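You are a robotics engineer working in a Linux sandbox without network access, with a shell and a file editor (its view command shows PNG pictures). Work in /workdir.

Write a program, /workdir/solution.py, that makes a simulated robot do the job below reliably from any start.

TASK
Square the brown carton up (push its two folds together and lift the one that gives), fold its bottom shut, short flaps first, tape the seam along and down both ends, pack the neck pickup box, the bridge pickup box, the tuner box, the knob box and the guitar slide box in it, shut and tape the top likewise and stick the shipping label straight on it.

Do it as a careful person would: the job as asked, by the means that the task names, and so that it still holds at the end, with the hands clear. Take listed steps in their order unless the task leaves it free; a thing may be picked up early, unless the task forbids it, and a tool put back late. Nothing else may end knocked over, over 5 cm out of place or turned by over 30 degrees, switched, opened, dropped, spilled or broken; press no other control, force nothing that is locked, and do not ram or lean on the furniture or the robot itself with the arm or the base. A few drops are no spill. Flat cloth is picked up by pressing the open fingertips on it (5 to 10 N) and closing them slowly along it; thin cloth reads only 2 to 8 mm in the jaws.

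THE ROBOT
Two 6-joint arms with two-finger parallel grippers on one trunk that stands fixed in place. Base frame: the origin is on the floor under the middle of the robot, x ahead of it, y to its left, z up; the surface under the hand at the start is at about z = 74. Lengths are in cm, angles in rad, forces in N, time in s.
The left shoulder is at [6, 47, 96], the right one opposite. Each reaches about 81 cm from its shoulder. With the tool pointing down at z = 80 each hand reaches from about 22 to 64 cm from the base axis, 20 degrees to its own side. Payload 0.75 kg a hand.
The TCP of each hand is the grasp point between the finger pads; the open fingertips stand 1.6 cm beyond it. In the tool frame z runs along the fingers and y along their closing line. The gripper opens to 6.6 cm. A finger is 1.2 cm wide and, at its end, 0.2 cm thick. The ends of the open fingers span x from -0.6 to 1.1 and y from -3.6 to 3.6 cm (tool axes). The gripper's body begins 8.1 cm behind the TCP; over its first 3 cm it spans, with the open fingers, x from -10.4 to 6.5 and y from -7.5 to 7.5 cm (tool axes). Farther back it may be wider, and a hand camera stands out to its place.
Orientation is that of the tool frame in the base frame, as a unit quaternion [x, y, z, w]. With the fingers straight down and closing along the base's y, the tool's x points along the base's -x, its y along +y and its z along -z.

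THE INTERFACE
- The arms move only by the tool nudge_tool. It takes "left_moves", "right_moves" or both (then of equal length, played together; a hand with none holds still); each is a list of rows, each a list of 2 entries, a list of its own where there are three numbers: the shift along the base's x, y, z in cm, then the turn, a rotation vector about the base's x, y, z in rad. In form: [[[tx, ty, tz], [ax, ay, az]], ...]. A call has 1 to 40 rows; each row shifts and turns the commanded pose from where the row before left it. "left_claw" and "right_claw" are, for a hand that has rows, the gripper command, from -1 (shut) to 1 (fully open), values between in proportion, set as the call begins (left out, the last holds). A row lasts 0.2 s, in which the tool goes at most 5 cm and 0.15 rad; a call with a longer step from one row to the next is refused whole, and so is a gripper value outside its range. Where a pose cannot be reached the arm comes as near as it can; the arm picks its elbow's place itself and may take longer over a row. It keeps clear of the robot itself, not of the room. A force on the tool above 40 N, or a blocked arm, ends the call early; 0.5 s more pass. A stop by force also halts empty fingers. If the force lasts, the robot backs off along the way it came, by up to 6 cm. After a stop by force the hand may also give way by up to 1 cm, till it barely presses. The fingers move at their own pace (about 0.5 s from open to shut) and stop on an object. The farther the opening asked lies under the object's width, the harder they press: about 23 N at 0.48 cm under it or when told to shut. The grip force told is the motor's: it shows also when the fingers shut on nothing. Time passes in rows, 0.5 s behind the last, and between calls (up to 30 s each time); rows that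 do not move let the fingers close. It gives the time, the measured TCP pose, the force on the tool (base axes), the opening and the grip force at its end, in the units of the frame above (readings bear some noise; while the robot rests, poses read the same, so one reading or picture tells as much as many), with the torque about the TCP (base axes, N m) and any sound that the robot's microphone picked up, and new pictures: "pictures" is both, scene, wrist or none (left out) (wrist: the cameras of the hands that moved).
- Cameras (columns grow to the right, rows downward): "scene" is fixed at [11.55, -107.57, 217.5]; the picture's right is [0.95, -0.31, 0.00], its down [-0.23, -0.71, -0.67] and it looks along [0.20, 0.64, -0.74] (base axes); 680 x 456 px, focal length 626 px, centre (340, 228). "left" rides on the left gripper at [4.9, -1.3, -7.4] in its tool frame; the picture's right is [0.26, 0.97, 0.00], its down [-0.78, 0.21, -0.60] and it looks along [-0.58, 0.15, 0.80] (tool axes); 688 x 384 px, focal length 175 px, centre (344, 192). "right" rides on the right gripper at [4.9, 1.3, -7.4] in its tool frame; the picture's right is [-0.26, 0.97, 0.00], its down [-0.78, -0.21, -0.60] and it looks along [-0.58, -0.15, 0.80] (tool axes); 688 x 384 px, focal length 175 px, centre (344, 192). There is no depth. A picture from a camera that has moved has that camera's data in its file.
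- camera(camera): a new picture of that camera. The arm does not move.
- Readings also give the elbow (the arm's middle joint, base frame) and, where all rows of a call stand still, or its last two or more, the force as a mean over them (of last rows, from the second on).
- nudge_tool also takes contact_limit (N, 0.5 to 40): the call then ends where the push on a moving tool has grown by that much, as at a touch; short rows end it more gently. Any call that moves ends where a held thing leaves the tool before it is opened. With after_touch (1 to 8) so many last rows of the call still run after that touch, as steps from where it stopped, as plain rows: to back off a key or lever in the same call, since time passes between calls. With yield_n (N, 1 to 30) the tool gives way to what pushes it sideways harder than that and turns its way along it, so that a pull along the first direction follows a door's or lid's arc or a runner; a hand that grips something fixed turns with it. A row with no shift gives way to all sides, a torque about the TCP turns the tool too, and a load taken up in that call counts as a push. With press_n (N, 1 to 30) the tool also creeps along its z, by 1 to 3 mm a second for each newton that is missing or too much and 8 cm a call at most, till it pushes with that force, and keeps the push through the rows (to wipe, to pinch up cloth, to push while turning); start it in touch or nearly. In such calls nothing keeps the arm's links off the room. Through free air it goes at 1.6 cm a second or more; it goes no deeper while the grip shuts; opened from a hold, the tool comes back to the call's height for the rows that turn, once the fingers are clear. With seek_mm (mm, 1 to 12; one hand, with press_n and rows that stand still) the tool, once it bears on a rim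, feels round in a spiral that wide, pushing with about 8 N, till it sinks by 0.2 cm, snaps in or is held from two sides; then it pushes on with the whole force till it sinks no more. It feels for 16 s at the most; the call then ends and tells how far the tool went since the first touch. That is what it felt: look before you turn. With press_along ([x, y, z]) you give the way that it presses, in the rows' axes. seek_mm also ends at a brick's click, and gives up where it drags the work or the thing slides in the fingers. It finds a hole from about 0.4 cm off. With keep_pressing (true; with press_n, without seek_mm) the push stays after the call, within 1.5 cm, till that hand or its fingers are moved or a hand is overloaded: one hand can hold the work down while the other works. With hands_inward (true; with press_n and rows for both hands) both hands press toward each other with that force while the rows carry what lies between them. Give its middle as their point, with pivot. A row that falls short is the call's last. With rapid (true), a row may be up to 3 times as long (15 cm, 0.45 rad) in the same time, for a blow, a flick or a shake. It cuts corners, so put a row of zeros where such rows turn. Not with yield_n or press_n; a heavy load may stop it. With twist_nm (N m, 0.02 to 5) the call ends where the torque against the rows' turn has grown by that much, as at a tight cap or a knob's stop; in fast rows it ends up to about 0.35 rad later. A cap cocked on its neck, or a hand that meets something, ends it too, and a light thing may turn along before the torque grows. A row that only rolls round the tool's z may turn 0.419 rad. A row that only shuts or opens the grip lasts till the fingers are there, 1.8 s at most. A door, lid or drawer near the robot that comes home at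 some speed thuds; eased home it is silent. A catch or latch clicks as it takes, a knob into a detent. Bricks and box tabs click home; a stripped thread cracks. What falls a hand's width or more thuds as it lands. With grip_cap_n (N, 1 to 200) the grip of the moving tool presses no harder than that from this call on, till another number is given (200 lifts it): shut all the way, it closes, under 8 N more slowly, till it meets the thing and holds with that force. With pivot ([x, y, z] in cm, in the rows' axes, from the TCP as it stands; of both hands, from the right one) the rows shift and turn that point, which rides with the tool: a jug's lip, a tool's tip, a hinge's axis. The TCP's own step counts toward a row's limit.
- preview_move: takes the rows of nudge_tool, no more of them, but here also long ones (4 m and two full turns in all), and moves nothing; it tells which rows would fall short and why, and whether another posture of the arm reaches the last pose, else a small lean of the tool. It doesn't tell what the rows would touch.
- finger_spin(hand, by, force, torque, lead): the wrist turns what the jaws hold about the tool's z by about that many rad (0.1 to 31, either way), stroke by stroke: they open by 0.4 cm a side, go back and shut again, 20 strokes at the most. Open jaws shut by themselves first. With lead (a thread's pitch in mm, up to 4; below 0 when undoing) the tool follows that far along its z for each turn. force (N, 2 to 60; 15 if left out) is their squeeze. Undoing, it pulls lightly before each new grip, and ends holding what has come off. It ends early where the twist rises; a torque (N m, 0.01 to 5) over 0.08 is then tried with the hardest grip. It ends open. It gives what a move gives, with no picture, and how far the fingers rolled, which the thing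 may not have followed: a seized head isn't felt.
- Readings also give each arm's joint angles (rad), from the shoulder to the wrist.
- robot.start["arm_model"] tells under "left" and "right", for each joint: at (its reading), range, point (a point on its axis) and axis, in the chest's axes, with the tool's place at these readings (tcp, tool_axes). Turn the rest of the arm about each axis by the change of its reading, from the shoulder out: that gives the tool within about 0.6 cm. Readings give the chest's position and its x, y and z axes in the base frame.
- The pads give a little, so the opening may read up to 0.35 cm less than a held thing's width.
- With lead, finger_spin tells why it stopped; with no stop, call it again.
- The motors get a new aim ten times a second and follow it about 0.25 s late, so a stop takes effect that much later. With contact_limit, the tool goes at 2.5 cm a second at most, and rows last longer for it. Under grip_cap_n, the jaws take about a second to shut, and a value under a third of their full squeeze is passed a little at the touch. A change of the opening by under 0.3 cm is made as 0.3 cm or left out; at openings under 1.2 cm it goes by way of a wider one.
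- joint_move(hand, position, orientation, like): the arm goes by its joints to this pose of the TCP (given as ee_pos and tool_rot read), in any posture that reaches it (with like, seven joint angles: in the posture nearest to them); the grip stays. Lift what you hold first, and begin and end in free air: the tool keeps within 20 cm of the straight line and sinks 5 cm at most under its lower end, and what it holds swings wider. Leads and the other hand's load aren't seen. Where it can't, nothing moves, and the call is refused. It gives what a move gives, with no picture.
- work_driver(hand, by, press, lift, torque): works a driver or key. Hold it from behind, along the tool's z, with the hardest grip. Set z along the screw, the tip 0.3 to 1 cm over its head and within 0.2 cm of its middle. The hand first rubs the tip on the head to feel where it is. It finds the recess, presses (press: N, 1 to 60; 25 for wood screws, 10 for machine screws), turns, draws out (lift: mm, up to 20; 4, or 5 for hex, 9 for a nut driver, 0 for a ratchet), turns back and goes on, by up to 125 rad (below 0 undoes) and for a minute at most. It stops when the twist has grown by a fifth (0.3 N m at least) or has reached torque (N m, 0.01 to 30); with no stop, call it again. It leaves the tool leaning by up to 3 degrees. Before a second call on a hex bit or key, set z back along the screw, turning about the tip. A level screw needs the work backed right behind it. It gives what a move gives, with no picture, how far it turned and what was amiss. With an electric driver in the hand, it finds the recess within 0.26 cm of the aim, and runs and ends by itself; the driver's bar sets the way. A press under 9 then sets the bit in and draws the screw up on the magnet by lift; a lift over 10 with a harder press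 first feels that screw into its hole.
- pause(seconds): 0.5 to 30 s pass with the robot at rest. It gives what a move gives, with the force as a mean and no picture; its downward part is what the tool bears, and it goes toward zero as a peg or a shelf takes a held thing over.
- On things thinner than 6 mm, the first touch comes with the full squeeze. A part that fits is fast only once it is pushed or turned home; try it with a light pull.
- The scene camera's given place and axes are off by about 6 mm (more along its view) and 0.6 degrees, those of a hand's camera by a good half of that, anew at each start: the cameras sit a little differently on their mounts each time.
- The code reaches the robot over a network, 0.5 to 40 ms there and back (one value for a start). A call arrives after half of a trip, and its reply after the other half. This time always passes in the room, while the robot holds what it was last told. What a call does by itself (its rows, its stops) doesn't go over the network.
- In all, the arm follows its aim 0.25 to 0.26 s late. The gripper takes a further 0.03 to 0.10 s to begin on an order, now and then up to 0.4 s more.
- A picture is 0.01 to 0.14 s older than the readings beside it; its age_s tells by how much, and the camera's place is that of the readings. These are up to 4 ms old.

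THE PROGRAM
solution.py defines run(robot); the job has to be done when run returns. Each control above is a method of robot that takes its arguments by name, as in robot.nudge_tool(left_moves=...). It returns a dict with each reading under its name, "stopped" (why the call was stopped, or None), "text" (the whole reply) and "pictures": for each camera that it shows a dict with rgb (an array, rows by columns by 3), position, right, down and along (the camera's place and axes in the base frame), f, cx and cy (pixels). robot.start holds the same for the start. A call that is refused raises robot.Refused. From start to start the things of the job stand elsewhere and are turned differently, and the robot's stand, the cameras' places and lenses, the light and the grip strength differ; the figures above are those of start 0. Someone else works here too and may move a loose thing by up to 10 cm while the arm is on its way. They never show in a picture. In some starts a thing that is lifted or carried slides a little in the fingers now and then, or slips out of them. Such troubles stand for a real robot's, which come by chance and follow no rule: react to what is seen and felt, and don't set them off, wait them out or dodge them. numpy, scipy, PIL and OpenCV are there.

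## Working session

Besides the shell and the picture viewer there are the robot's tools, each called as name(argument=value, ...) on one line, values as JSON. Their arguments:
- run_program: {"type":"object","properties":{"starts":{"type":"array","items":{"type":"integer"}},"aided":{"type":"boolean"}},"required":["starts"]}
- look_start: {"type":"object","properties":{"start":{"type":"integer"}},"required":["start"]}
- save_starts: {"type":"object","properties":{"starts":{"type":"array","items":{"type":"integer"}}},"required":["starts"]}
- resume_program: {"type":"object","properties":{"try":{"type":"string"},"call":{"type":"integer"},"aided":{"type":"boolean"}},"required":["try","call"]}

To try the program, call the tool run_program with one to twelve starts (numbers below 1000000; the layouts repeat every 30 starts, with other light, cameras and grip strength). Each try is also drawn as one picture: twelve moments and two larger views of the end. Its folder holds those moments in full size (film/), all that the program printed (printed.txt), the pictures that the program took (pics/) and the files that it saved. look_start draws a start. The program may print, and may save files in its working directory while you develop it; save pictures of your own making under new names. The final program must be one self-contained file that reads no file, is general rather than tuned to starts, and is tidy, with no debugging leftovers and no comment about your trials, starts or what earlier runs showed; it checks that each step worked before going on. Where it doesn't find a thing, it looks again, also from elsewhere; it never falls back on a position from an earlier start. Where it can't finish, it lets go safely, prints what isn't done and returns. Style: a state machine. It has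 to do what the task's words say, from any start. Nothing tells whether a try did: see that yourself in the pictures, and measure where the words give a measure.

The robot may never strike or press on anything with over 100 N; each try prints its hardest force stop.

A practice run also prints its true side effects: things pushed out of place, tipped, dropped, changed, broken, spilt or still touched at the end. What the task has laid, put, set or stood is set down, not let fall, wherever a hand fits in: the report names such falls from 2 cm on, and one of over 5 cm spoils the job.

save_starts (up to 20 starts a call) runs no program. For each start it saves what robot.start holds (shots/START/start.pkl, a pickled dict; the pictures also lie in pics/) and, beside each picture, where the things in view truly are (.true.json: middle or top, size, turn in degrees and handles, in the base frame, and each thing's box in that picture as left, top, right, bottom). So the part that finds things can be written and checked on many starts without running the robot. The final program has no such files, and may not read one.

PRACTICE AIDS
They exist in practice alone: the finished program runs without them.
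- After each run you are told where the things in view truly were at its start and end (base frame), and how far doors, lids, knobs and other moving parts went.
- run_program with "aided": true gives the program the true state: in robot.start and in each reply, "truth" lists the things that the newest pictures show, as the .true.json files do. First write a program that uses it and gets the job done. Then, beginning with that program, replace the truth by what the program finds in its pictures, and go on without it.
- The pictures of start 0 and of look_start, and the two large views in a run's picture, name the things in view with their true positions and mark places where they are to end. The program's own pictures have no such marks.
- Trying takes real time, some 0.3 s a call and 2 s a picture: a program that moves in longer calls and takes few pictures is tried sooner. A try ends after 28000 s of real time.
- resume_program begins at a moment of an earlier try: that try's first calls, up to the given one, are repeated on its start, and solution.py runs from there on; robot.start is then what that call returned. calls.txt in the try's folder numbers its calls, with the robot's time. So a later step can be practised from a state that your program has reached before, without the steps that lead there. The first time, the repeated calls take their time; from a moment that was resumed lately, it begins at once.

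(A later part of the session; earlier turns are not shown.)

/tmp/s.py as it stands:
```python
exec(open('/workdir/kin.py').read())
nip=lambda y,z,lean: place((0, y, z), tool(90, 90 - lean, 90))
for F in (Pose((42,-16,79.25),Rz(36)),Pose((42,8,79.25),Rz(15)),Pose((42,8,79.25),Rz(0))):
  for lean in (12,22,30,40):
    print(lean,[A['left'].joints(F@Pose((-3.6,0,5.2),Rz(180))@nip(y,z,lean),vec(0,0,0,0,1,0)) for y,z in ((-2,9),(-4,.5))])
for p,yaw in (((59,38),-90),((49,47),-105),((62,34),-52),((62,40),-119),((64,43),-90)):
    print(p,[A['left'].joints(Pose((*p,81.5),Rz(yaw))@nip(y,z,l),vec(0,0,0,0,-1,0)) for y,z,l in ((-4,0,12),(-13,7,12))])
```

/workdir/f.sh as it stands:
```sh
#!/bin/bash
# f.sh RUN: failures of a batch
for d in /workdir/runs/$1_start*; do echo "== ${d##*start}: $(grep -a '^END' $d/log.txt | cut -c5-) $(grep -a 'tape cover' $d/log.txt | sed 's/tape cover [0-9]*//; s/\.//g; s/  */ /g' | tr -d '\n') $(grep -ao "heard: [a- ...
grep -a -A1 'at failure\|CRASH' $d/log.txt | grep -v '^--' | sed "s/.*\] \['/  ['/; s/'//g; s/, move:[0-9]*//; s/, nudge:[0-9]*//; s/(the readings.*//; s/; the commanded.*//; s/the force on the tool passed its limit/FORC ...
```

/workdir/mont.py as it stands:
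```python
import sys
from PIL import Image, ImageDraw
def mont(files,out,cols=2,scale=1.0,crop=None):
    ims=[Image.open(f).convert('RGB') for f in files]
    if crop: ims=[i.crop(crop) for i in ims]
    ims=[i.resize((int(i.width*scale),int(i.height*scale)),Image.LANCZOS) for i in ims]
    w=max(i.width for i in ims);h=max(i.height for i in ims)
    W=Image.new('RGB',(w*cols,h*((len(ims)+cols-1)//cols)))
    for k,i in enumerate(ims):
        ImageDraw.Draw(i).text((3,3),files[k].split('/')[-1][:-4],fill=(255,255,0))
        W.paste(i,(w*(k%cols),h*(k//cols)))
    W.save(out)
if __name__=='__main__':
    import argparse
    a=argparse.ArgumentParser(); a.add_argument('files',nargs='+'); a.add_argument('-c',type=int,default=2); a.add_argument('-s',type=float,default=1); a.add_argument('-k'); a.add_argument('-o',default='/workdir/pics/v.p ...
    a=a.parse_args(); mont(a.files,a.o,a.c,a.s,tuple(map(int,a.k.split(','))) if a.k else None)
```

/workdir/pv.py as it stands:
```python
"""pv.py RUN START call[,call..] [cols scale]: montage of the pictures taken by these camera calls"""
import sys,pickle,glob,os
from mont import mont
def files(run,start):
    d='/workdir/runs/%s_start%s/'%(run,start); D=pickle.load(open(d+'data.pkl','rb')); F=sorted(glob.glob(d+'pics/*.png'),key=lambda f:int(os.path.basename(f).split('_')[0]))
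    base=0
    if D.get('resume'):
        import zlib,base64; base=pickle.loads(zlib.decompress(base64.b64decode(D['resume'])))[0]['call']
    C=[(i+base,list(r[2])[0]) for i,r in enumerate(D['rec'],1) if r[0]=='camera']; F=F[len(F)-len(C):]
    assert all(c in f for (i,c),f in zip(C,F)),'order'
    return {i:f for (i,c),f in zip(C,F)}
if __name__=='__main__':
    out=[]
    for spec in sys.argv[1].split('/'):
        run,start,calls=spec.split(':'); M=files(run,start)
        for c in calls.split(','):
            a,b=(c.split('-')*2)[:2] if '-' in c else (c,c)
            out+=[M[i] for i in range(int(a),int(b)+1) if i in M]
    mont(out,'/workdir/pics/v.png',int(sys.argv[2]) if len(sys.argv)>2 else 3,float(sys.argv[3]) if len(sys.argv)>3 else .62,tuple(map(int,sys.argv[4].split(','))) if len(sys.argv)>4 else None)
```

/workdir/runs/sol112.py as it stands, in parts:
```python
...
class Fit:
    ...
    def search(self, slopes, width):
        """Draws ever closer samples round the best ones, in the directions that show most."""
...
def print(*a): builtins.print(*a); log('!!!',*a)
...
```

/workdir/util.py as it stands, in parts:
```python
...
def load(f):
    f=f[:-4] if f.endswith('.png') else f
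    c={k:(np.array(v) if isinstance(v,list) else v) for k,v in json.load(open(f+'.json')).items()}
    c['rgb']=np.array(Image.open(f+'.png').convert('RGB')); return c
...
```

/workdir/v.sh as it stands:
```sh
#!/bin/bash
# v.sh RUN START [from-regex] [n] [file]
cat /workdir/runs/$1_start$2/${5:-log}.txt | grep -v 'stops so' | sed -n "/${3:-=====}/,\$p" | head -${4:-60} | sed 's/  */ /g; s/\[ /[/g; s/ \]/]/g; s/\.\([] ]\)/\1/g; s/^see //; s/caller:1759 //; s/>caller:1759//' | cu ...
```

```bash
cd /workdir; ./f.sh 112; ./v.sh 112 48 'tape_bottom' 90 trace | grep -v '^box\|^see' | cut -c1-170 | tail -62
```

```text
== 33: put_label 986.7 cpu 54 {'pack_boxes': 0, 'put_label': 3}  [100 100 100] [100 100 100] RSrSRSrrS
  [put_label:1954, stick_label:1752, see_carton:1086] the carton is not to be seen
  [put_label:1954, peel_label:1735, find:1039] the shipping label is not to be found
  [put_label:1954, peel_label:1735, find:1039] the shipping label is not to be found
  [put_label:1954, peel_label:1735, find:1039] the shipping label is not to be found 
== 37: done 1044.9 cpu 47 {'pack_boxes': 0, 'put_label': 1}  [100 100 100] [100 100 100] RSrSRSrrS
  [put_label:1952, shift:1538, close_in:1525] row 6 (left hand): FORCE at 40 N 
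== 40: bring_to_bench 141.2 cpu 10 {'bring_to_bench': 3}  
  [bring_to_bench:1865] the flat carton did not come to the bench
  [bring_to_bench:1862, carry_flat:1288] row 1 (left hand): FORCE at 42 N
  [bring_to_bench:1862, carry_flat:1288] row 1 (left hand): FORCE at 40 N
  [bring_to_bench:1862, carry_flat:1287, close_on:1045, <lambda>:1286, travel:388] row 22 (left hand): FORCE at 40 N 
== 43: done 1098.4 cpu 48 {'tape_bottom': 1, 'pack_boxes': 0}  [100 100 100] [100 100 100] RSrSRSrS
  [tape_bottom:1915, tape_seam:1660, run_tape:1608] row 6 (right hand): the held thing left the tool 
== 47: done 1216.2 cpu 46 {'pack_boxes': 0, 'tape_top': 1, 'put_label': 2}  [100 100 100] [100 100 100] RSrSRSrSRSrS
  [tape_top:1945, state:2070, tape_bottom:1915, tape_seam:1661, stow_gun:1649] row 4 (right hand): FORCE at 40 N
  [put_label:1952, shift:1540] row 2 (left hand): FORCE at 40 N
  [put_label:1952, shift:1538, close_in:1525] row 6 (left hand): FORCE at 40 N 
== 48: tape_bottom 887.3 cpu 29 {'tape_bottom': 3}  [100 0 100] [100 0 100] [100 0 100] [100 0 100] RSrrSRSRSRS
  [tape_bottom:1917] the tape does not cover the seam and both ends
  [tape_bottom:1917] the tape does not cover the seam and both ends
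  [tape_bottom:1917] the tape does not cover the seam and both ends
  [tape_bottom:1917] the tape does not cover the seam and both ends 
== 57: done 1021.5 cpu 48 {'pack_boxes': 0}  [100 100 100] [100 100 100] RSRSrrS
== 59: done 996.8 cpu 41 {'pack_boxes': 0}  [100 100 100] [100 100 100] RSRSrrS
== 61: done 1002.3 cpu 43 {'pack_boxes': 0}  [100 100 100] [100 100 100] RSrSRSrrS
== 62: done 1209.6 cpu 53 {'tape_bottom': 2, 'pack_boxes': 0}  [100 0 100] [100 100 100] [100 100 100] RSRSrSRSrS
  [tape_bottom:1917] the tape does not cover the seam and both ends
  [tape_bottom:1915, tape_seam:1659, take_gun:1135] row 6 (right hand): the held thing left the tool 
== 74: done 1014.6 cpu 41 {'pack_boxes': 0}  [100 100 100] [100 100 100] RSRSrS
== 75: done 1209.7 cpu 54 {'square_up': 2, 'pack_boxes': 0, 'tape_top': 1}  [100 100 100] [100 100 100] RSRSrS
  [square_up:1875] the fold did not give
  [square_up:1875] the fold did not give
  [tape_top:1945, state:2070, tape_bottom:1914, shift:1538, close_in:1525] row 6 (left hand): FORCE at 40 N 
201 295 close_on:1045>hover:1128 r[-22.2 -39.5 -7.1]>[0.4 -0.3 -0.2] F[1 0 3] w5.0 [42.1 -17.2 87.1] y36.6 t0 w90 [90 90 90 90]
close_on:1046 #203 p88 sr q0.80/471 m95 z2 tape g [51.6 -63.7 -49.6] d[0.3 0] 0 t0 z0.0
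204 297 tape_seam:1659>take_gun:1132 r[-21.8 -40.2 -11.7]>[-0.2 -0 -0.1] F[-5 1 4] w5.0 [42.1 -17.2 87.1] y36.6 t0 w90 [90 90 90 90]
205 298 tape_seam:1659>take_gun:1132 r[-22.1 -40 -11.9]>[0.1 0 0.1] F[0 0 2] w5.0 [42.1 -17.2 87.1] y36.6 t0 w90 [90 90 90 90]
206 300 tape_seam:1659>take_gun:1133 r[-22.2 -39.9 -12]>[0.1 0 0.1] F[-1 1 6] w2.2 [42.1 -17.2 87.1] y36.6 t0 w90 [90 90 90 90]
207 302 tape_seam:1659>take_gun:1135 r[-22.2 -39.9 -5.7]>[0.2 0 0.9] F[2 0 -11] w2.2 [42.1 -17.2 87.1] y36.6 t0 w90 [90 90 90 90]
208 304 tape_seam:1660>run_tape:1608 r[-22.2 -40.1 8.7]>[-0.2 0.2 0.6] F[3 -2 -11] w2.2 [42.1 -17.2 87.1] y36.6 t0 w90 [90 90 90 90]
209 309 tape_seam:1660>run_tape:1609 r[1.6 -33.1 19.4]>[-0.3 0.4 -0.3] F[-14 4 -8] w2.2 [42.1 -17.2 87.1] y36.6 t0 w90 [90 90 90 90]
sight_roller:1594 #212 p91 lrs q0.64/692 m86 z21 gun [0.1 -0.1 0.4 -0.3 11.6 0.2] box [42.3 -17 36.3] w90 [90 91 87 89] d[0.1 0.2] -0.4 | true t0 w90 [90 90 90 90] z0.1
213 311 tape_seam:1660>run_tape:1612 r[1.6 -30.9 8.6]>[0.3 -0.2 -0.1] F[-14 4 -4] w2.2 [42.1 -17.2 87.1] y36.6 t0 w90 [90 90 90 90]
214 312 tape_seam:1660>run_tape:1612 r[1.9 -31.3 8.6]>[-0.1 -0.1 -0.1] F[-14 4 -4] w2.2 [42.1 -17.2 87.1] y36.6 t0 w90 [90 90 90 90]
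sight_roller:1594 #217 p94 lrs q0.64/643 m89 z2 gun [0.2 -0 -0 0.1 0.1 1] box [42.2 -17 36.3] w90 [90 91 88 90] d[0.1 0.2] -0.3 | true t0 w90 [90 90 90 90] z0.0
218 313 tape_seam:1660>run_tape:1614 r[1.7 -29.4 8.1]>[0.1 -0.1 0.5] F[18 -3 -8] w2.2 [42.1 -17.2 87.1] y36.6 t0 w90 [90 90 90 90]
219 314 tape_seam:1660>run_tape:1614 r[1.6 -29.8 8.3]>[-0 0.3 0.3] F[15 -3 -8] w2.2 [42.1 -17.2 87.1] y36.6 t0 w90 [90 90 90 90]
220 314 tape_seam:1660>run_tape:1614 r[1.8 -29.5 8.8]>[-0 -0.1 -0.2] F[5 -1 -11] w2.2 [42.1 -17.2 87.1] y36.6 t0 w90 [90 90 90 90]
221 315 tape_seam:1660>run_tape:1614 r[1.9 -29.3 9]>[-0 -0.3 -0.4] F[-10 2 -3] w2.2 [42.1 -17.2 87.1] y36.6 t0 w90 [90 90 90 90]
222 318 tape_seam:1660>run_tape:1615 P6 r[1.3 -28.5 7.7]>[1 -0.3 1.3] F[19 -8 -7] w2.2 [42.1 -17.2 87.1] y36.6 t0 w90 [90 90 90 90]
 TXT 223 run_tape:1616 ['heard: rip']
223 322 tape_seam:1660>run_tape:1616 P5 r[1.6 -27.3 12.9]>[0.8 -0.9 -0.6] F[8 -5 -10] w2.3 [42.1 -17.2 87.1] y36.6 t0 w90 [90 90 90 90]
 TXT 224 run_tape:1617 ['heard: rip']
224 330 tape_seam:1660>run_tape:1617 r[3 -15.2 24.3]>[0.2 -2.4 -0.7] F[15 2 1] w2.2 [42.1 -17.2 87.1] y36.7 t0 w90 [90 90 90 90]
sight_roller:1594 #227 p97 lrs q0.65/692 m97 z5 gun [0.1 -0.1 -0 -0.4 -0.5 2.5] box [42.2 -17 36.3] w89 [90 91 90 91] d[0 0.2] -0.4 | true t0 w90 [90 90 90 90] z0.0
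228 332 tape_seam:1660>run_tape:1619 r[1.6 -17.2 23.3]>[0 0.1 0.1] F[14 2 0] w2.2 [42.1 -17.2 87.1] y36.7 t0 w90 [90 90 90 90]
 TXT 229 run_tape:1620 ['heard: rip']
229 334 tape_seam:1660>run_tape:1620 P5 r[1.6 -17.1 22.1]>[0.1 -0 1.2] F[13 1 4] w2.2 [42.1 -17.2 87.1] y36.7 t0 w90 [90 90 90 90]
 TXT 230 run_tape:1621 ['heard: rip, rip, rip, rip']
230 339 tape_seam:1660>run_tape:1621 P5 r[1.6 -10.3 22.2]>[0.1 0 0.6] F[10 1 5] w2.2 [42.1 -17.2 87.1] y36.7 t0 w90 [90 90 90 90]
231 342 run_tape:1622>make_way:1640 l[6.3 8.5 5.6]>[-0.3 -0.2 2.2] F[-9 9 3] w0.0 [42.3 -17.1 87.1] y36.5 t0 w90 [90 90 90 90]
sight_roller:1594 #234 p100 lrs q0.69/580 m90 z3 gun [0.1 0 -0 0.2 -1.8 -2.5] box [42.3 -16.9 36.1] w90 [90 91 90 90] d[0 0.3] -0.5 | true t0 w90 [90 90 90 90] z0.0
235 344 run_tape:1622>make_way:1642 l[4.5 7.7 5.6]>[0.5 0.1 0.9] F[-10 9 3] w0.0 [42.3 -17.1 87.1] y36.5 t0 w90 [90 90 90 90]
236 344 run_tape:1622>make_way:1642 l[5.4 7.5 5.6]>[-0.4 -0.3 0.9] F[2 -2 -5] w0.0 [42.3 -17.1 87.1] y36.5 t0 w90 [90 90 90 90]
237 347 run_tape:1622>make_way:1643 P14 l[5.3 6.8 5.6]>[-0.4 0.6 0.1] F[6 -4 14] w0.0 [42.2 -17.1 87.1] y36.6 t0 w90 [90 90 90 90]
 TXT 238 run_tape:1623 ['heard: rip, rip, rip']
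238 352 tape_seam:1660>run_tape:1623 P5 r[1.5 -3.9 22.2]>[0.2 0 1.1] F[4 0 4] w2.3 [42.2 -17.1 87.1] y36.6 t0 w90 [90 90 90 90]
 TXT 239 run_tape:1624 ['heard: rip, rip, rip']
239 361 tape_seam:1660>run_tape:1624 P5 r[1.7 8.4 22.8]>[0.6 -0.8 1.8] F[-2 2 -2] w2.4 [42.2 -17.1 87.1] y36.6 t0 w90 [90 90 90 90]
240 362 tape_seam:1660>run_tape:1624 P5 r[1.5 8.7 22.1]>[0.8 -0.7 2.6] F[-1 0 0] w2.4 [42.2 -17.1 87.1] y36.6 t0 w90 [90 90 90 90]
 TXT 241 run_tape:1627 ['heard: snap']
241 364 tape_seam:1660>run_tape:1627 P5 r[1.9 9.7 21.9]>[-0.3 -0 0.2] F[0 2 9] w2.4 [42.3 -17.1 87.1] y36.6 t0 w90 [90 90 90 90]
242 365 tape_seam:1660>run_tape:1627 P5 r[2 10.5 21.9]>[-0.2 -0.2 0] F[-1 -1 11] w2.3 [42.3 -17.1 87.1] y36.6 t0 w90 [90 90 90 90]
243 367 tape_seam:1660>run_tape:1627 P5 r[1.8 11.2 21.8]>[-0 -0.2 0.1] F[-3 -4 6] w2.2 [42.3 -17.1 87.1] y36.6 t0 w90 [90 90 90 90]
244 369 tape_seam:1660>run_tape:1627 P5 r[1.9 11.7 21.7]>[-0.1 -0.2 0.1] F[-1 -2 9] w2.2 [42.3 -17.1 87.1] y36.6 t0 w90 [90 90 90 90]
245 377 tape_seam:1660>run_tape:1630 r[1.6 26.8 17]>[0.3 -0.2 1.1] F[0 -16 -8] w2.2 [42.2 -17.1 87.1] y36.6 t0 w90 [90 90 90 90]
246 378 tape_seam:1660>run_tape:1630 r[1.5 27.7 16]>[0.3 -0.1 1.2] F[0 -17 -6] w2.2 [42.2 -17.1 87.1] y36.6 t0 w90 [90 90 90 90]
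247 380 tape_seam:1660>run_tape:1631 r[1.9 26.9 16.2]>[-0.1 -0.1 0.5] F[0 23 -4] w2.2 [42.2 -17.1 87.1] y36.6 t0 w90 [90 90 90 90]
248 382 tape_seam:1660>run_tape:1632 P5 r[1.2 24.3 16.6]>[-0.9 2.5 -0.4] F[-1 22 -4] w2.2 [42.2 -17.2 87.1] y36.6 t0 w90 [90 90 90 90]
249 387 tape_seam:1660>run_tape:1633 P5 r[1.1 22.7 11.7]>[-1.5 3.1 -0.3] F[-3 12 -2] w2.4 [42.2 -17.2 87.1] y36.6 t0 w90 [90 90 90 90]
250 388 tape_seam:1660>run_tape:1634 r[2.6 26.3 12.6]>[-1.8 0.8 0.2] F[0 -17 -5] w2.4 [42.2 -17.2 87.1] y36.6 t0 w90 [90 90 90 90]
251 392 tape_seam:1661>stow_gun:1649 r[2.2 23.3 27]>[-0.3 -0.4 0.4] F[0 6 -8] w2.4 [42.2 -17.2 87.1] y36.6 t0 w90 [90 90 90 90]
252 398 tape_seam:1661>stow_gun:1650 r[1.2 -34.2 21.2]>[-0.2 1.2 -0.3] F[-17 4 -9] w2.2 [42.2 -17.2 87.1] y36.6 t0 w90 [90 90 90 90]
253 400 tape_seam:1661>stow_gun:1651 l[10.7 20.9 9]>[-0 -0.6 2.6] F[9 -6 -3] w0.0 [42.2 -17.2 87.1] y36.6 t0 w90 [90 90 90 90]
254 405 tape_seam:1661>stow_gun:1652 r[-21.5 -39.1 9.8]>[0.3 -0.9 0.3] F[10 0 -6] w2.2 [42.2 -17.2 87.1] y36.6 t0 w90 [90 90 90 90]
255 408 stow_gun:1654>lay_gun:1139 r[-22.2 -39.9 -9.2]>[0.4 0.1 -0.7] F[-5 0 2] w2.2 [42.2 -17.2 87.1] y36.6 t0 w90 [90 90 90 90]
256 412 stow_gun:1654>lay_gun:1140 P5 r[-22.2 -40 -12]>[-0.1 0.1 2.8] F[-8 2 4] w2.2 [42.2 -17.2 87.1] y36.6 t0 w90 [90 90 90 90]
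257 413 stow_gun:1654>lay_gun:1141 r[-22.1 -40.1 -12]>[-0.1 -0 -0] F[-4 2 0] w5.0 [42.2 -17.2 87.1] y36.6 t0 w90 [90 90 90 90]
258 414 stow_gun:1654>lay_gun:1143 r[-21.7 -40.5 -4.5]>[-0.8 0.1 -0.5] F[7 0 -6] w5.0 [42.2 -17.2 87.1] y36.6 t0 w90 [90 90 90 90]
259 418 tape_bottom:1916>tape_cover:1665 l[-0.3 20.1 6.3]>[0.3 0.1 -0.3] F[0 0 4] w6.6 r[0.2 -20.1 5.9]>[-0.2 -0.1 0.1] F[0 1 3] w6.6 [42.2 -17.2 87.1] y36.5 t0 w90 [90 9
tape_cover:1666 #262 p103 lrs q0.72/360 m60 z6 box [42.3 -16.9 36.6] w90 [89 90 89 90] d[0 0.3] 0.0 | true t0 w90 [90 90 90 90] z0.0
263 420 tape_bottom:1916>tape_cover:1667 l[0 19.9 15.7]>[-0.1 0.1 0.3] F[-6 12 -5] w6.6 r[-0.2 -20.2 15.9]>[0 0.3 0.1] F[-16 -3 -5] w6.6 [42.2 -17.2 87.1] y36.6 t0 w90 [9
tape cover 263 [100 0 100]
 at failure p106 [42.2 -17.2 87.1] y36.6 t0 w90 [90 90 90 90] ['tape_bottom:1917']
!!! tape_bottom: the tape does not cover the seam and both ends
```

```bash
cd /workdir; python3 pv.py 112:48:232-234,260-262 3 0.75; for s in 33 37 43 47 48 57 59 61 62 74 75; do echo "== $s"; grep -a -B0 'heard.*snap' runs/112_start$s/trace.txt | cut -c1-80 | tr '\n' ' '; echo; done
```

```text
== 33
  TXT 232 stow_gun:1649 ['heard: snap'] --   TXT 492 run_tape:1616 ['heard: snap, rip, rip'] --   TXT 515 run_tape:1633 ['heard: rip, snap, rip'] --   TXT 517 stow_gun:1649 ['heard: snap'] 
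== 37
  TXT 232 stow_gun:1649 ['heard: snap'] --   TXT 492 run_tape:1616 ['heard: snap, rip'] --   TXT 517 run_tape:1633 ['heard: rip, rip, snap, rip, rip, snap'] 
== 43
  TXT 286 stow_gun:1649 ['heard: snap'] --   TXT 552 run_tape:1616 ['heard: snap, rip, rip'] --   TXT 577 run_tape:1633 ['heard: rip, snap, rip'] --   TXT 579 stow_gun:1649 ['heard: snap'] 
== 47
  TXT 227 stow_gun:1649 ['heard: snap'] --   TXT 497 run_tape:1616 ['heard: snap, rip, rip'] --   TXT 520 run_tape:1633 ['heard: rip, snap, rip'] --   TXT 526 stow_gun:1649 ['heard: snap'] --   TXT 595 run_tape:1633 ['heard: rip, snap, rip'] --   TXT 597 stow_gun:1649 ['heard: snap'] 
== 48
  TXT 241 run_tape:1627 ['heard: snap'] --   TXT 313 run_tape:1620 ['heard: snap, rip'] --   TXT 325 run_tape:1624 ['heard: snap'] --   TXT 422 stow_gun:1650 ['heard: snap'] --   TXT 504 stow_gun:1650 ['heard: snap'] 
== 57
  TXT 233 stow_gun:1649 ['heard: snap'] --   TXT 516 run_tape:1633 ['heard: rip, snap, rip, rip'] --   TXT 518 stow_gun:1649 ['heard: snap'] 
== 59
  TXT 228 stow_gun:1649 ['heard: snap'] --   TXT 528 run_tape:1633 ['heard: rip, snap, rip'] --   TXT 530 stow_gun:1649 ['heard: snap'] 
== 61
  TXT 231 stow_gun:1649 ['heard: snap'] --   TXT 495 run_tape:1616 ['heard: snap, rip, rip'] --   TXT 518 run_tape:1633 ['heard: rip, snap, rip, rip'] --   TXT 520 stow_gun:1649 ['heard: snap'] 
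== 62
  TXT 233 stow_gun:1650 ['heard: snap'] --   TXT 342 stow_gun:1649 ['heard: snap'] --   TXT 620 run_tape:1616 ['heard: snap, rip'] --   TXT 644 run_tape:1633 ['heard: rip, snap, rip'] --   TXT 646 stow_gun:1649 ['heard: snap'] 
== 74
  TXT 253 stow_gun:1649 ['heard: snap'] --   TXT 542 run_tape:1633 ['heard: rip, snap, rip'] --   TXT 544 stow_gun:1649 ['heard: snap'] 
== 75
  TXT 326 stow_gun:1649 ['right hand out of reach, approached as far as the arm  --   TXT 654 run_tape:1633 ['heard: rip, snap, rip'] --   TXT 656 stow_gun:1649 ['heard: snap'] 
```

View /workdir/pics/v.png

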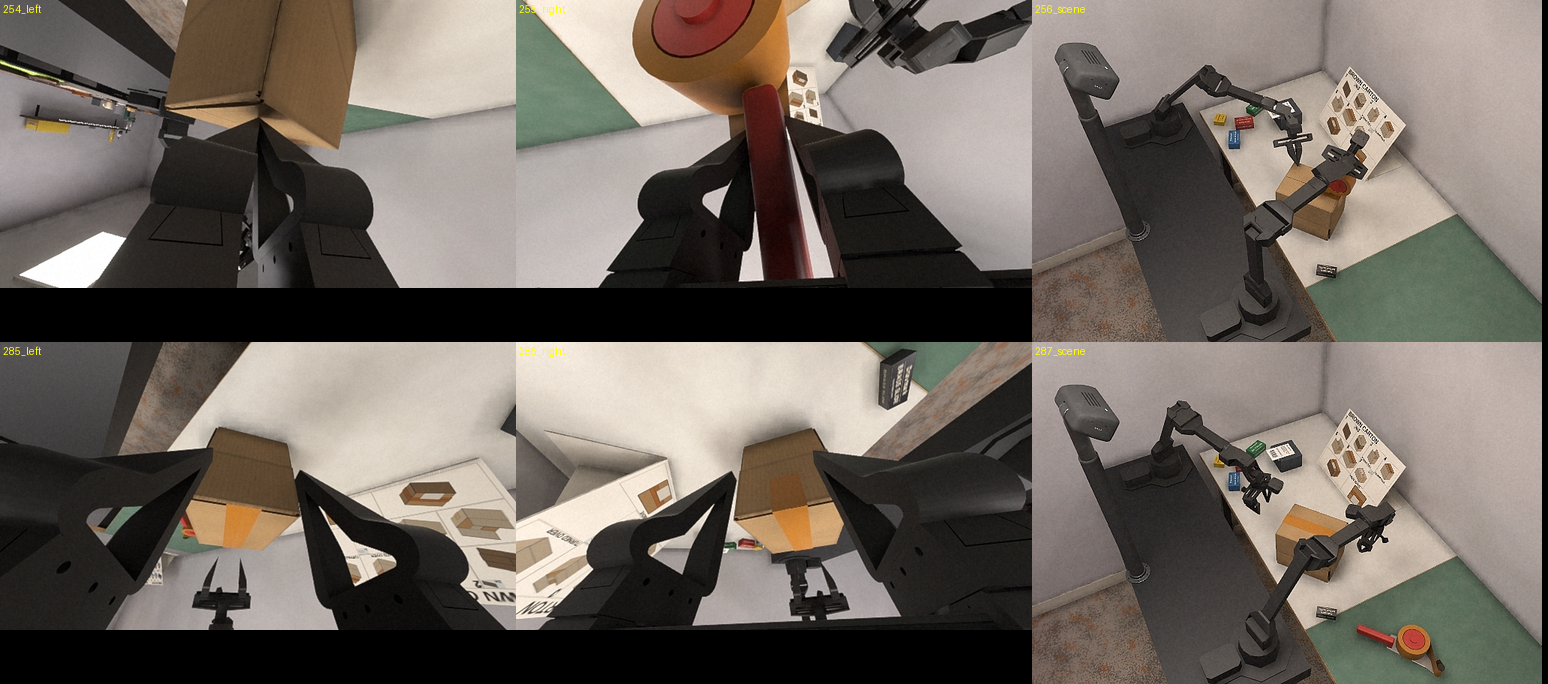

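```bash
cd /workdir; cat rl.py; for s in 48 62 57; do echo "== $s"; grep -a 'heard' runs/112_start$s/trace.txt | sed 's/  TXT //; s/run_tape://; s/heard: //; s/\[.//; s/.\]//; s/rip/r/g; s/snap/S/g; s/, //g' | tr '\n' '|'; echo; done; python3 rl.py 112 48 | head -120
```

```text
"""true roller path in the carton's frame"""
import pickle,sys,re,numpy as np,os
os.makedirs('/tmp/x',exist_ok=True); os.chdir('/tmp/x')
N={'MOCK':True}; exec(''.join(open('/workdir/new/%s.py'%f).read() for f in 'core see things eyes handle square shut tape pack job dev'.split()),N); globals().update(N)
D=pickle.load(open('/workdir/runs/%s_start%s/data.pkl'%tuple(sys.argv[1:3]),'rb')); F=None; src=None; line=''; act=False
for i,r in enumerate(D['rec'],1):
    T={x['name']:x for x in r[1].get('truth',[])}; tb=true_box(T)
    if tb: F=Pose(tb[0].p,Rz(wrap(heading(tb[0].R[:,0])+90,180)))
    g=T.get('red tape gun')
    if g and r[0]!='camera' and g['tilt']>70 and F is not None:
        c,h=F.local(g['centre']),F.local(g['handles'][0]); d=c-h
        lean=np.degrees(np.arctan2(-d[1],-d[2]))-np.degrees(np.arctan2(1.78,8.95))
        G=Pose(c,Rx(-lean)@np.array([[0,0,-1],[0,-1,0],[-1,0,0.]])); p=c+G.R@ROLLER; p[0]=c[0]+d[0]*1.45
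        snd=re.search('heard: (.*)',r[1]['text']); snd=snd.group(1).replace('rip','r').replace('snap','S').replace(', ','') if snd else ''
        gap=np.linalg.norm(np.maximum(np.abs(p[1:])-(11.3,5.2),0))-1.3
        if gap<1.2 or snd: line+='%d(%.1f %.1f %.1f L%.0f g%.1f)%s '%(i,*p,lean,gap,snd); act=True
    elif act and g and g['tilt']<30: sys.stdout.write(line+'\n'); line=''; act=False
sys.stdout.write(line+'\n')
== 48
223 1616 r|224 1617 r|229 1620 r|230 1621 rrrr|238 1623 rrr|239 1624 rrr|241 1627 S|306 1615 r|307 1616 r|313 1620 Sr|314 1621 rrr|323 1623 rrr|324 1624 rrr|325 1624 S|393 1615 r|394 1616 r|395 1617 r|400 1620 r|401 1621 rrrr|411 1623 rrr|412 1624 rrr|422 stow_gun:1650 S|475 1615 r|476 1616 r|482 1620 r|483 1621 rrrr|493 1623 rrr|494 1624 rr|495 1627 r|504 stow_gun:1650 S|
== 62
205 1615 r|206 1616 r|207 1617 r|212 1620 r|213 1621 rrr|214 make_way:1640 r|221 1623 rrr|222 1624 rrr|233 stow_gun:1650 S|315 1615 r|316 1616 r|317 1617 r|322 1620 r|323 1621 rrrr|331 1623 rrr|332 1624 rr|334 1627 r|340 1633 r|342 stow_gun:1649 S|619 1615 r|620 1616 Sr|621 1617 r|626 1620 r|627 1621 rrr|636 1623 rrr|637 1624 rr|639 1627 r|643 1632 r|644 1633 rSr|646 stow_gun:1649 S|
== 57
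205 1615 r|206 1616 r|207 1617 r|213 1620 r|214 1621 rrr|223 1623 rrr|224 1624 rrr|226 1627 r|230 1632 r|231 1633 r|233 stow_gun:1649 S|493 1615 r|494 1616 r|495 1617 r|500 1620 r|501 1621 rrr|509 1623 rrr|510 1624 rrr|511 1627 r|515 1632 r|516 1633 rSrr|518 stow_gun:1649 S|
218(-0.4 -13.3 0.5 L-54 g0.7) 219(-0.4 -13.8 0.6 L-53 g1.2) 220(-0.2 -13.4 1.2 L-54 g0.8) 221(-0.1 -13.3 1.4 L-54 g0.7) 222(-0.6 -12.7 -0.4 L-52 g0.1) 223(0.3 -12.6 2.8 L-45 g-0.0)r 224(0.1 -6.9 8.5 L-17 g2.0)r 228(-0.3 -8.5 7.6 L-18 g1.1) 229(-0.3 -7.9 6.6 L-20 g0.1)r 230(-0.2 -1.2 6.6 L-19 g0.1)rrrr 231(-0.3 -1.0 6.7 L-20 g0.2) 235(-0.3 -1.0 6.7 L-20 g0.2) 236(-0.3 -1.0 6.7 L-20 g0.2) 237(-0.4 -0.9 6.7 L-20 g0.2) 238(-0.5 5.5 6.7 L-20 g0.2)rrr 239(-1.1 12.7 5.3 L-2 g0.1)rrr 240(-1.4 12.8 4.7 L-1 g0.2) 241(-1.6 13.1 4.4 L1 g0.5)S 242(-1.6 13.1 4.3 L4 g0.5) 243(-1.3 13.0 4.1 L6 g0.4) 244(-1.2 12.9 4.0 L8 g0.3) 248(-1.5 12.8 3.6 L53 g0.2) 249(-2.2 13.0 -3.0 L45 g0.4) 
304(-0.3 -13.7 0.7 L-53 g1.1) 305(-0.3 -13.5 1.0 L-54 g0.9) 306(-0.4 -12.6 0.7 L-51 g0.0)r 307(-0.2 -12.7 1.8 L-46 g0.1)r 312(-0.2 -8.5 7.6 L-18 g1.1) 313(-0.1 -7.7 6.7 L-21 g0.2)Sr 314(-0.1 -1.1 6.6 L-20 g0.1)rrr 315(-0.2 -1.1 6.6 L-20 g0.1) 319(-0.1 -0.9 6.7 L-20 g0.2) 320(-0.1 -0.9 6.7 L-20 g0.2) 321(-0.1 -0.9 6.7 L-20 g0.2) 322(-0.1 -1.0 6.6 L-20 g0.1) 323(-0.1 5.3 6.6 L-19 g0.1)rrr 324(-1.5 12.6 4.7 L-1 g0.0)rrr 325(-1.7 13.0 4.6 L-1 g0.4)S 326(-2.1 13.2 4.5 L1 g0.6) 327(-2.0 13.1 4.3 L3 g0.5) 328(-1.6 12.9 4.1 L6 g0.3) 329(-1.5 12.8 4.1 L9 g0.2) 330(-1.4 12.9 4.1 L9 g0.3) 331(-1.7 13.0 4.0 L10 g0.4) 332(-1.7 13.0 3.8 L14 g0.4) 335(-0.2 12.7 3.2 L52 g0.1) 336(-0.4 12.9 -2.5 L47 g0.3) 
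391(-0.4 -13.6 0.7 L-54 g1.0) 392(-0.4 -13.3 1.1 L-54 g0.7) 393(-0.4 -12.7 0.5 L-51 g0.1)r 394(-0.1 -12.6 1.8 L-47 g-0.0)r 395(0.7 -6.9 8.5 L-17 g2.0)r 399(-0.2 -9.0 7.3 L-17 g0.8) 400(-0.2 -8.1 6.6 L-19 g0.1)r 401(0.1 -1.3 6.7 L-20 g0.2)rrrr 402(0.1 -1.2 6.7 L-20 g0.2) 406(-0.1 -1.0 6.7 L-20 g0.2) 407(-0.1 -1.0 6.7 L-20 g0.2) 408(-0.1 -1.0 6.7 L-20 g0.2) 409(-0.1 -1.0 6.7 L-20 g0.2) 410(-0.1 -1.0 6.7 L-20 g0.2) 411(0.1 3.9 6.7 L-14 g0.2)rrr 412(-0.2 10.1 6.6 L3 g0.1)rrr 413(-0.0 10.2 6.6 L10 g0.1) 414(-1.7 13.0 4.1 L7 g0.4) 418(-1.0 12.7 2.0 L53 g0.1) 419(-0.4 12.7 -2.7 L49 g0.1) 422(-0.6 -19.0 11.2 L-46 g8.4)S 
473(-0.7 -13.6 0.7 L-54 g1.0) 474(-0.3 -13.5 1.0 L-54 g0.9) 475(-0.4 -12.6 0.8 L-52 g0.0)r 476(-0.2 -12.6 1.7 L-46 g-0.0)r 481(-0.4 -8.7 7.3 L-17 g0.8) 482(-0.2 -7.8 6.7 L-20 g0.2)r 483(-0.0 -1.4 6.7 L-18 g0.2)rrrr 484(0.1 -1.2 6.6 L-19 g0.1) 488(0.3 -1.0 6.7 L-19 g0.2) 489(0.3 -1.0 6.7 L-19 g0.2) 490(0.1 -0.9 6.7 L-19 g0.2) 491(0.1 -0.9 6.7 L-19 g0.2) 492(0.1 -1.1 6.6 L-19 g0.1) 493(-0.1 3.9 6.6 L-14 g0.1)rrr 494(-0.2 8.7 6.6 L8 g0.1)rr 495(-0.9 10.7 6.6 L9 g0.1)r 496(-2.0 13.1 4.6 L7 g0.5) 500(-1.7 12.8 1.9 L53 g0.2) 501(-0.9 12.8 -1.5 L50 g0.2) 504(-0.5 -18.9 11.2 L-46 g8.3)S 
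```

```bash
cd /workdir; for s in 57 62 61 74 47; do echo "== $s"; python3 rl.py 112 $s | sed 's/.*rrrr* \([0-9]*([^)]*)rrr* [0-9]*([^)]*)r\)/\1/' | awk '{n=NF; s=""; for(i=(n>55?n-54:1);i<=n;i++) s=s" "$i; print s}'; done; ./v.sh 112 48 '^41[0-9] ' 14 trace | cut -c1-140;  ./v.sh 112 57 '^22[3-9] ' 14 trace | cut -c1-140
```

```text
== 57
 220(-0.1 -1.7 6.8 L-18 g0.3) 221(-0.1 -1.7 6.8 L-18 g0.3) 222(0.1 -1.8 6.7 L-17 g0.2) 223(0.3 3.3 6.7 L-12 g0.2)rrr 224(0.2 8.2 6.3 L7 g-0.2)rrr 225(0.1 9.7 6.0 L9 g-0.5) 226(-0.2 10.9 6.0 L7 g-0.5)r 227(-1.6 12.7 5.4 L7 g0.1) 230(-1.3 12.9 2.5 L53 g0.3)r 231(-1.1 13.0 -1.6 L50 g0.4)r 233(-0.9 17.2 10.1 L29 g6.4)S
 510(0.2 8.3 6.6 L7 g0.1)rrr 511(-0.1 10.4 6.6 L8 g0.1)r 512(-1.5 12.7 5.3 L6 g0.1) 515(-1.1 12.7 2.5 L54 g0.1)r 516(-0.3 12.7 -1.2 L49 g0.1)rSrr 518(0.2 16.6 9.9 L26 g5.8)S

== 62
 218(-0.1 -1.4 6.7 L-20 g0.2) 219(-0.1 -1.4 6.7 L-20 g0.2) 220(-0.1 -1.4 6.7 L-20 g0.2) 221(-0.2 5.6 6.7 L-21 g0.2)rrr 222(0.1 10.2 6.6 L1 g0.1)rrr 223(-0.0 10.2 6.6 L2 g0.1) 224(0.2 10.4 6.6 L9 g0.1) 225(-1.6 12.8 4.4 L7 g0.2) 229(0.1 12.7 1.4 L52 g0.1) 230(0.0 12.7 -2.9 L48 g0.1) 233(0.1 -18.4 11.4 L-47 g8.1)S
 328(0.2 -1.3 6.7 L-20 g0.2) 329(0.2 -1.3 6.7 L-20 g0.2) 330(0.2 -1.3 6.7 L-20 g0.2) 331(0.0 4.1 6.7 L-15 g0.2)rrr 332(0.3 8.8 6.6 L6 g0.1)rr 333(0.3 8.7 6.5 L7 g0.0) 334(0.1 10.8 6.6 L8 g0.1)r 335(-1.3 12.8 4.6 L7 g0.2) 339(0.1 12.9 2.4 L49 g0.3) 340(-0.3 12.8 -2.9 L47 g0.2)r 342(0.8 17.9 9.4 L24 g6.5)S
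 636(0.0 4.1 6.6 L-16 g0.1)rrr 637(0.4 7.9 6.6 L9 g0.1)rr 638(0.5 8.0 6.6 L9 g0.1) 639(0.2 10.4 6.6 L9 g0.1)r 640(-1.0 12.8 5.4 L7 g0.2) 641(0.6 13.7 4.8 L58 g1.1) 642(-0.0 13.0 4.7 L59 g0.4) 643(-0.4 12.9 1.6 L51 g0.3)r 644(0.2 12.8 -1.5 L49 g0.2)rSr 645(0.7 13.5 -1.7 L51 g0.9) 646(0.3 16.4 9.1 L26 g5.2)S

== 61
 218(0.1 -1.8 6.6 L-19 g0.1) 219(0.1 -1.8 6.6 L-19 g0.1) 220(0.1 -1.8 6.6 L-19 g0.1) 221(-0.1 -1.7 6.7 L-19 g0.2)r 222(-0.1 3.4 6.6 L-14 g0.1)rr 223(0.3 7.9 6.6 L9 g0.1)rrr 224(0.1 10.2 6.6 L9 g0.1)r 225(-1.2 12.7 5.0 L7 g0.1) 228(-0.8 12.9 2.2 L54 g0.3)r 229(-0.4 12.8 -0.8 L52 g0.2)r 231(-0.0 16.8 10.2 L29 g6.1)S
 511(0.4 8.1 6.6 L8 g0.1)rr 512(-0.1 10.7 6.6 L8 g0.1)r 513(-0.9 12.7 5.2 L6 g0.1) 517(-1.1 12.8 3.5 L52 g0.2)r 518(-0.4 13.0 -1.4 L47 g0.4)rSrr 519(0.5 13.7 -1.5 L50 g1.1) 520(0.1 16.4 9.8 L23 g5.6)S

== 74
 237(-0.0 -1.6 6.6 L-18 g0.1) 241(-0.0 -1.6 6.6 L-18 g0.1) 242(-0.0 -1.6 6.6 L-18 g0.1) 243(-0.2 -1.4 6.7 L-18 g0.2) 244(-0.1 3.7 6.6 L-14 g0.1)rr 245(0.4 8.0 6.6 L9 g0.1)rrr 246(-0.4 10.5 6.6 L9 g0.1)r 247(-1.7 12.7 5.0 L7 g0.1) 250(-1.1 12.8 2.2 L55 g0.2)r 251(-0.2 12.8 -0.9 L52 g0.2)r 253(-0.5 17.1 10.3 L31 g6.5)S
 536(0.1 8.2 6.6 L9 g0.1)rr 537(-0.1 10.7 6.6 L8 g0.1)r 538(-1.2 12.7 5.3 L6 g0.1) 540(-0.5 13.7 4.0 L57 g1.1) 541(-1.0 12.8 2.1 L55 g0.2)r 542(-0.2 12.9 -0.6 L51 g0.3)rSr 543(0.0 13.8 -1.4 L53 g1.2) 544(-0.4 16.2 10.1 L28 g5.6)S

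== 47
 213(-0.8 -0.8 6.7 L-20 g0.2) 214(-0.8 -0.8 6.7 L-20 g0.2) 215(-0.7 -0.9 6.6 L-20 g0.1) 216(0.6 3.9 6.6 L-15 g0.1)rrr 217(0.7 8.8 6.6 L6 g0.1)rr 218(0.6 8.8 6.6 L7 g0.1) 219(0.1 10.9 6.6 L7 g0.1)r 220(-1.1 13.0 4.6 L6 g0.4) 224(-1.2 12.7 3.2 L52 g0.1)r 225(0.1 12.6 -1.7 L49 g0.0)r 227(0.5 17.6 9.9 L26 g6.6)S
 511(0.2 -1.3 6.6 L-20 g0.1) 512(-0.0 -1.1 6.6 L-20 g0.1) 513(-0.0 -1.1 6.6 L-20 g0.1) 514(0.0 3.7 6.7 L-14 g0.2)rr 515(0.2 8.5 6.6 L7 g0.1)rrr 516(-0.9 12.5 5.8 L6 g0.0)r 518(-0.7 13.5 3.8 L56 g0.9) 519(-1.2 12.9 1.7 L53 g0.3)r 520(-0.3 12.8 -2.3 L49 g0.2)rSr 522(0.1 13.4 -2.7 L48 g0.8) 526(0.7 16.4 10.5 L24 g6.0)S
 589(0.4 8.6 6.6 L7 g0.1)rr 590(-0.0 10.8 6.6 L7 g0.1)r 591(-1.5 12.6 4.9 L7 g0.0) 593(-0.6 13.7 4.2 L56 g1.1) 594(-1.1 12.8 1.9 L53 g0.2)r 595(-0.3 12.8 -1.3 L49 g0.2)rSr 597(0.1 17.5 9.8 L27 g6.4)S

410 666 run_tape:1622>make_way:1643 P14 l[5.1 7 5.5]>[-0.3 0.4 1.1] F[7 -6 14] w0.0 [42.2 -17.4 87.1] y36.4 t0 w90 [90 90 90 90]
 TXT 411 run_tape:1623 ['heard: rip, rip, rip']
411 671 tape_seam:1660>run_tape:1623 P5 r[1.3 -3.7 22.9]>[0.2 -0.1 0.1] F[8 3 5] w2.2 [42.2 -17.4 87.1] y36.4 t0 w90 [90 90 90 90]
 TXT 412 run_tape:1624 ['heard: rip, rip, rip']
412 680 tape_seam:1660>run_tape:1624 P5 r[1.5 7.4 24.2]>[-0.2 0.2 0.2] F[-1 -6 9] w2.3 [42.2 -17.4 87.1] y36.4 t0 w90 [90 90 90 90]
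413 683 tape_seam:1660>run_tape:1627 P5 r[1.8 9.7 24.2]>[-0.3 -0.1 -0] F[0 -6 8] w2.2 [42.2 -17.4 87.1] y36.4 t0 w90 [90 90 90 90]
414 685 tape_seam:1660>run_tape:1627 P5 r[1.1 11.6 21.6]>[1 -0.8 2.5] F[0 0 0] w2.2 [42.2 -17.4 87.1] y36.4 t0 w90 [90 90 90 90]
415 694 tape_seam:1660>run_tape:1630 r[1.4 27.2 17.5]>[0.2 -0.2 -0.1] F[0 -18 -7] w2.2 [42.2 -17.4 87.1] y36.4 t0 w90 [90 90 90 90]
416 694 tape_seam:1660>run_tape:1630 r[1.4 27.5 17.2]>[0.2 -0.2 -0.1] F[-1 -16 -8] w2.2 [42.2 -17.4 87.1] y36.4 t0 w90 [90 90 90 90]
417 695 tape_seam:1660>run_tape:1631 r[1.5 26.5 16.4]>[-0.1 0.1 0.1] F[1 1 -2] w2.2 [42.2 -17.4 87.1] y36.4 t0 w90 [90 90 90 90]
418 698 tape_seam:1660>run_tape:1632 P5 r[0.8 24.3 15]>[-0.7 2.2 1.4] F[-1 22 -3] w2.3 [42.2 -17.4 87.1] y36.4 t0 w90 [90 90 90 90]
419 702 tape_seam:1660>run_tape:1633 P5 r[0.9 23.5 11.2]>[-1 2.2 0] F[-4 16 -4] w2.3 [42.2 -17.4 87.1] y36.4 t0 w90 [90 90 90 90]
420 703 tape_seam:1660>run_tape:1634 r[2.5 25.9 12.7]>[-2 1 -0.1] F[-1 -17 -6] w2.3 [42.2 -17.4 87.1] y36.4 t0 w90 [90 90 90 90]
421 707 tape_seam:1661>stow_gun:1649 r[1.9 23.2 27.1]>[-0.3 -0.5 0.1] F[2 18 0] w2.3 [42.2 -17.4 87.1] y36.4 t0 w90 [90 90 90 90]
223 339 tape_seam:1660>run_tape:1623 P5 r[1.6 -3.4 23]>[0.3 -0.3 -0.1] F[9 3 6] w2.2 [42 -18.3 87.1] y37.4 t0 w88 [90 90 90 90]
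 TXT 224 run_tape:1624 ['heard: rip, rip, rip']
224 347 tape_seam:1660>run_tape:1624 P5 r[1.6 7.7 24.2]>[-0 0 0.1] F[-2 -6 5] w2.2 [41.4 -18 87.4] y37.2 t3 w88 [90 90 90 90]
225 350 tape_seam:1660>run_tape:1627 P5 r[1.8 10.1 24]>[-0 -0.3 0.1] F[-2 -7 7] w2.2 [41.1 -17.8 87.5] y37.2 t4 w88 [90 90 90 90]
 TXT 226 run_tape:1627 ['heard: rip']
226 352 tape_seam:1660>run_tape:1627 P5 r[1.8 10.8 23.9]>[0.1 -0.4 0.1] F[1 1 11] w2.2 [41.1 -17.8 87.5] y37.2 t4 w88 [90 90 90 90]
227 353 tape_seam:1660>run_tape:1627 P5 r[1.6 11.7 22.8]>[0.4 -0.5 1.1] F[0 2 1] w2.2 [42.1 -18.2 87.1] y37.3 t0 w88 [90 90 90 90]
228 362 tape_seam:1660>run_tape:1630 r[1.6 27.3 16.8]>[0.1 -0 0.1] F[-1 -17 -8] w2.2 [42.1 -18.2 87.1] y37.3 t0 w88 [90 90 90 90]
229 363 tape_seam:1660>run_tape:1631 r[1.7 26.5 16.7]>[-0.1 -0 -0.3] F[-1 -11 -5] w2.2 [42.1 -18.2 87.1] y37.3 t0 w88 [90 90 90 90]
 TXT 230 run_tape:1632 ['heard: rip']
230 366 tape_seam:1660>run_tape:1632 P5 r[1.3 25 15.4]>[-0.6 1.5 1.3] F[-2 22 -4] w2.2 [42.1 -18.2 87.1] y37.3 t0 w88 [90 90 90 90]
 TXT 231 run_tape:1633 ['heard: rip']
231 369 tape_seam:1660>run_tape:1633 P5 r[1.4 24.3 12]>[-0.7 1.4 -1] F[-4 5 0] w2.2 [42.1 -18.2 87.1] y37.3 t0 w88 [90 90 90 90]
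232 371 tape_seam:1660>run_tape:1634 r[2.5 26.1 11.6]>[-1.7 0.8 0.9] F[-2 -15 -5] w2.3 [42.1 -18.2 87.1] y37.3 t0 w88 [90 90 90 90]
```

```bash
cd /workdir; cat > /tmp/ff.py <<'E'
import pickle,re,sys,glob
for s in (33,37,43,47,48,57,59,61,62,74,75):
    D=pickle.load(open('runs/112_start%d/data.pkl'%s,'rb')); out=''
    for i,r in enumerate(D['rec'],1):
        m=re.search(r'run_tape:(16\d\d)$',r[3])
        if m and r[0]!='camera' and m.group(1) in('1612','1615','1616','1623','1632','1633'):
            snd=re.search('heard: (.*)',r[1]['text']); snd=snd.group(1).replace('rip','r').replace('snap','S').replace(', ','') if snd else ''
            if m.group(1)=='1612':
                if not out.endswith('|'): out+='\n   F%.0f w%.2f|'%(r[1]['right_finger_force'],r[1]['right_grip_width'])
            else: out+=' %s:%.2f%s'%(m.group(1)[2:],r[1]['right_grip_width'],snd)
    print(s,out)
E
python3 /tmp/ff.py; grep -n "" runs/sol112.py | sed -n 1606,1636p
```

```text
33 
   F26 w2.18| 15:2.18r 16:2.25r 23:2.18rr 32:2.21r 33:2.27r
   F26 w2.18| 15:2.18r 16:2.24Srr 23:2.20rrr 32:2.21 33:2.29rSr
37 
   F21 w2.18| 15:2.21 16:2.32r 23:2.21rr 32:2.32r 33:2.32r
   F21 w2.18| 15:2.21r 16:2.32Sr 23:2.32rrr 32:2.21r 33:2.58rrSrrS
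43 
   F33 w2.18| 15:2.18r 16:2.22r 23:2.18rrr 32:2.22r 33:2.22r
   F34 w2.18| 15:2.18r 16:2.22Srr 23:2.18rrr 32:2.22r 33:2.22rSr
47 
   F34 w2.18| 15:2.18r 16:2.21r 23:2.19rrr 32:2.21r 33:2.27r
   F33 w2.18| 15:2.18r 16:2.21Srr 23:2.19rr 32:2.22r 33:2.27rSr
   F33 w2.18| 15:2.18r 16:2.21r 23:2.19rrr 32:2.21r 33:2.26rSr
48 
   F23 w2.19| 15:2.19 16:2.34r 23:2.29rrr 32:2.22 33:2.42
   F23 w2.19| 15:2.19r 16:2.34r 23:2.29rrr 32:2.24 33:2.35
   F23 w2.19| 15:2.19r 16:2.32r 23:2.19rrr 32:2.26 33:2.32
   F23 w2.19| 15:2.19r 16:2.32r 23:2.19rrr 32:2.27 33:2.27
57 
   F33 w2.18| 15:2.18r 16:2.22r 23:2.18rrr 32:2.22r 33:2.22r
   F33 w2.18| 15:2.18r 16:2.22r 23:2.18rrr 32:2.18r 33:2.26rSrr
59 
   F33 w2.18| 15:2.18r 16:2.21r 23:2.19rrr 32:2.20r 33:2.21r
   F33 w2.18| 15:2.18r 16:2.21r 23:2.19rr 32:2.20 33:2.23rSr
61 
   F32 w2.20| 15:2.20 16:2.23r 23:2.20rr 32:2.20r 33:2.20r
   F32 w2.20| 15:2.20r 16:2.20Srr 23:2.20rrrr 32:2.20r 33:2.27rSrr
62 
   F24 w2.18| 15:2.18r 16:2.31r 23:2.31rrr 32:2.29 33:2.34
   F23 w2.18| 15:2.18r 16:2.31r 23:2.18rrr 32:2.31 33:2.37r
   F24 w2.18| 15:2.21r 16:2.31Sr 23:2.24rrr 32:2.31r 33:2.34rSr
74 
   F33 w2.18| 15:2.18 16:2.22r 23:2.19rr 32:2.19r 33:2.21r
   F33 w2.18| 15:2.18r 16:2.21r 23:2.19rrr 32:2.21r 33:2.22rSr
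75 
   F23 w2.18| 15:2.18r 16:2.32r 23:2.18rr 32:2.32r 33:2.32r
   F23 w2.18| 15:2.18r 16:2.33r 23:2.22rrr 32:2.32r 33:2.32rSr
1606:        roll = lambda where, along=-UP, **how: self.rub('right', at(*where), 5, along, holding=True, **{'step': .3, **how})
1607:        ahead = self.carton.frame.R[:, 1]
1608:        self.move(right=self.right.goal + UP * 15, holding=True)
1609:        self.swing('right', at(-18, 9, -45), 1, holding=True)
1610:        self.load = 'right', self.stow_gun
1611:        self.sight_roller()
1612:        self.reach(right=at(-15.5, .3, -52), holding=True)
1613:        self.sight_roller()
1614:        self.reach(right=at(-13.6, .3, -52), holding=True)
1615:        self.press('right', 6, ahead)
1616:        roll((-12.6, 4, -52), ahead)
1617:        go((-13, 6.8, -48), (-11.8, 7.6, -35), (-9.5, 7.4, -15), step=.5, turn=.05)
1618:        self.sight_roller()
1619:        go((-9.3, 7, -15), step=.5)
1620:        self.press('right', 5, rows=8)
1621:        roll((-2.5, 6.4, -15))
1622:        self.make_way()
1623:        roll((3, 6.4, -12))
1624:        roll((8.5, 6.4, 8))
1625:        top = height()
1626:        for y in np.arange(10, 14.1, .6):
1627:            roll((y, height(), 10), step=.2, wait=2)
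1628:            if height() < top - .4:
1629:                break
1630:        go((13.2, 6.6, 20), (13.9, 6, 40), (14, 4.8, 58), step=.5, turn=.05)
1631:        go((13.4, 4.3, 58), step=.4)
1632:        self.press('right', 5, -ahead)
1633:        roll((12.6, -1, 58), -ahead)
1634:        go((15.5, -.5, 54), step=1)
1635:
1636:    def make_way(self):
```

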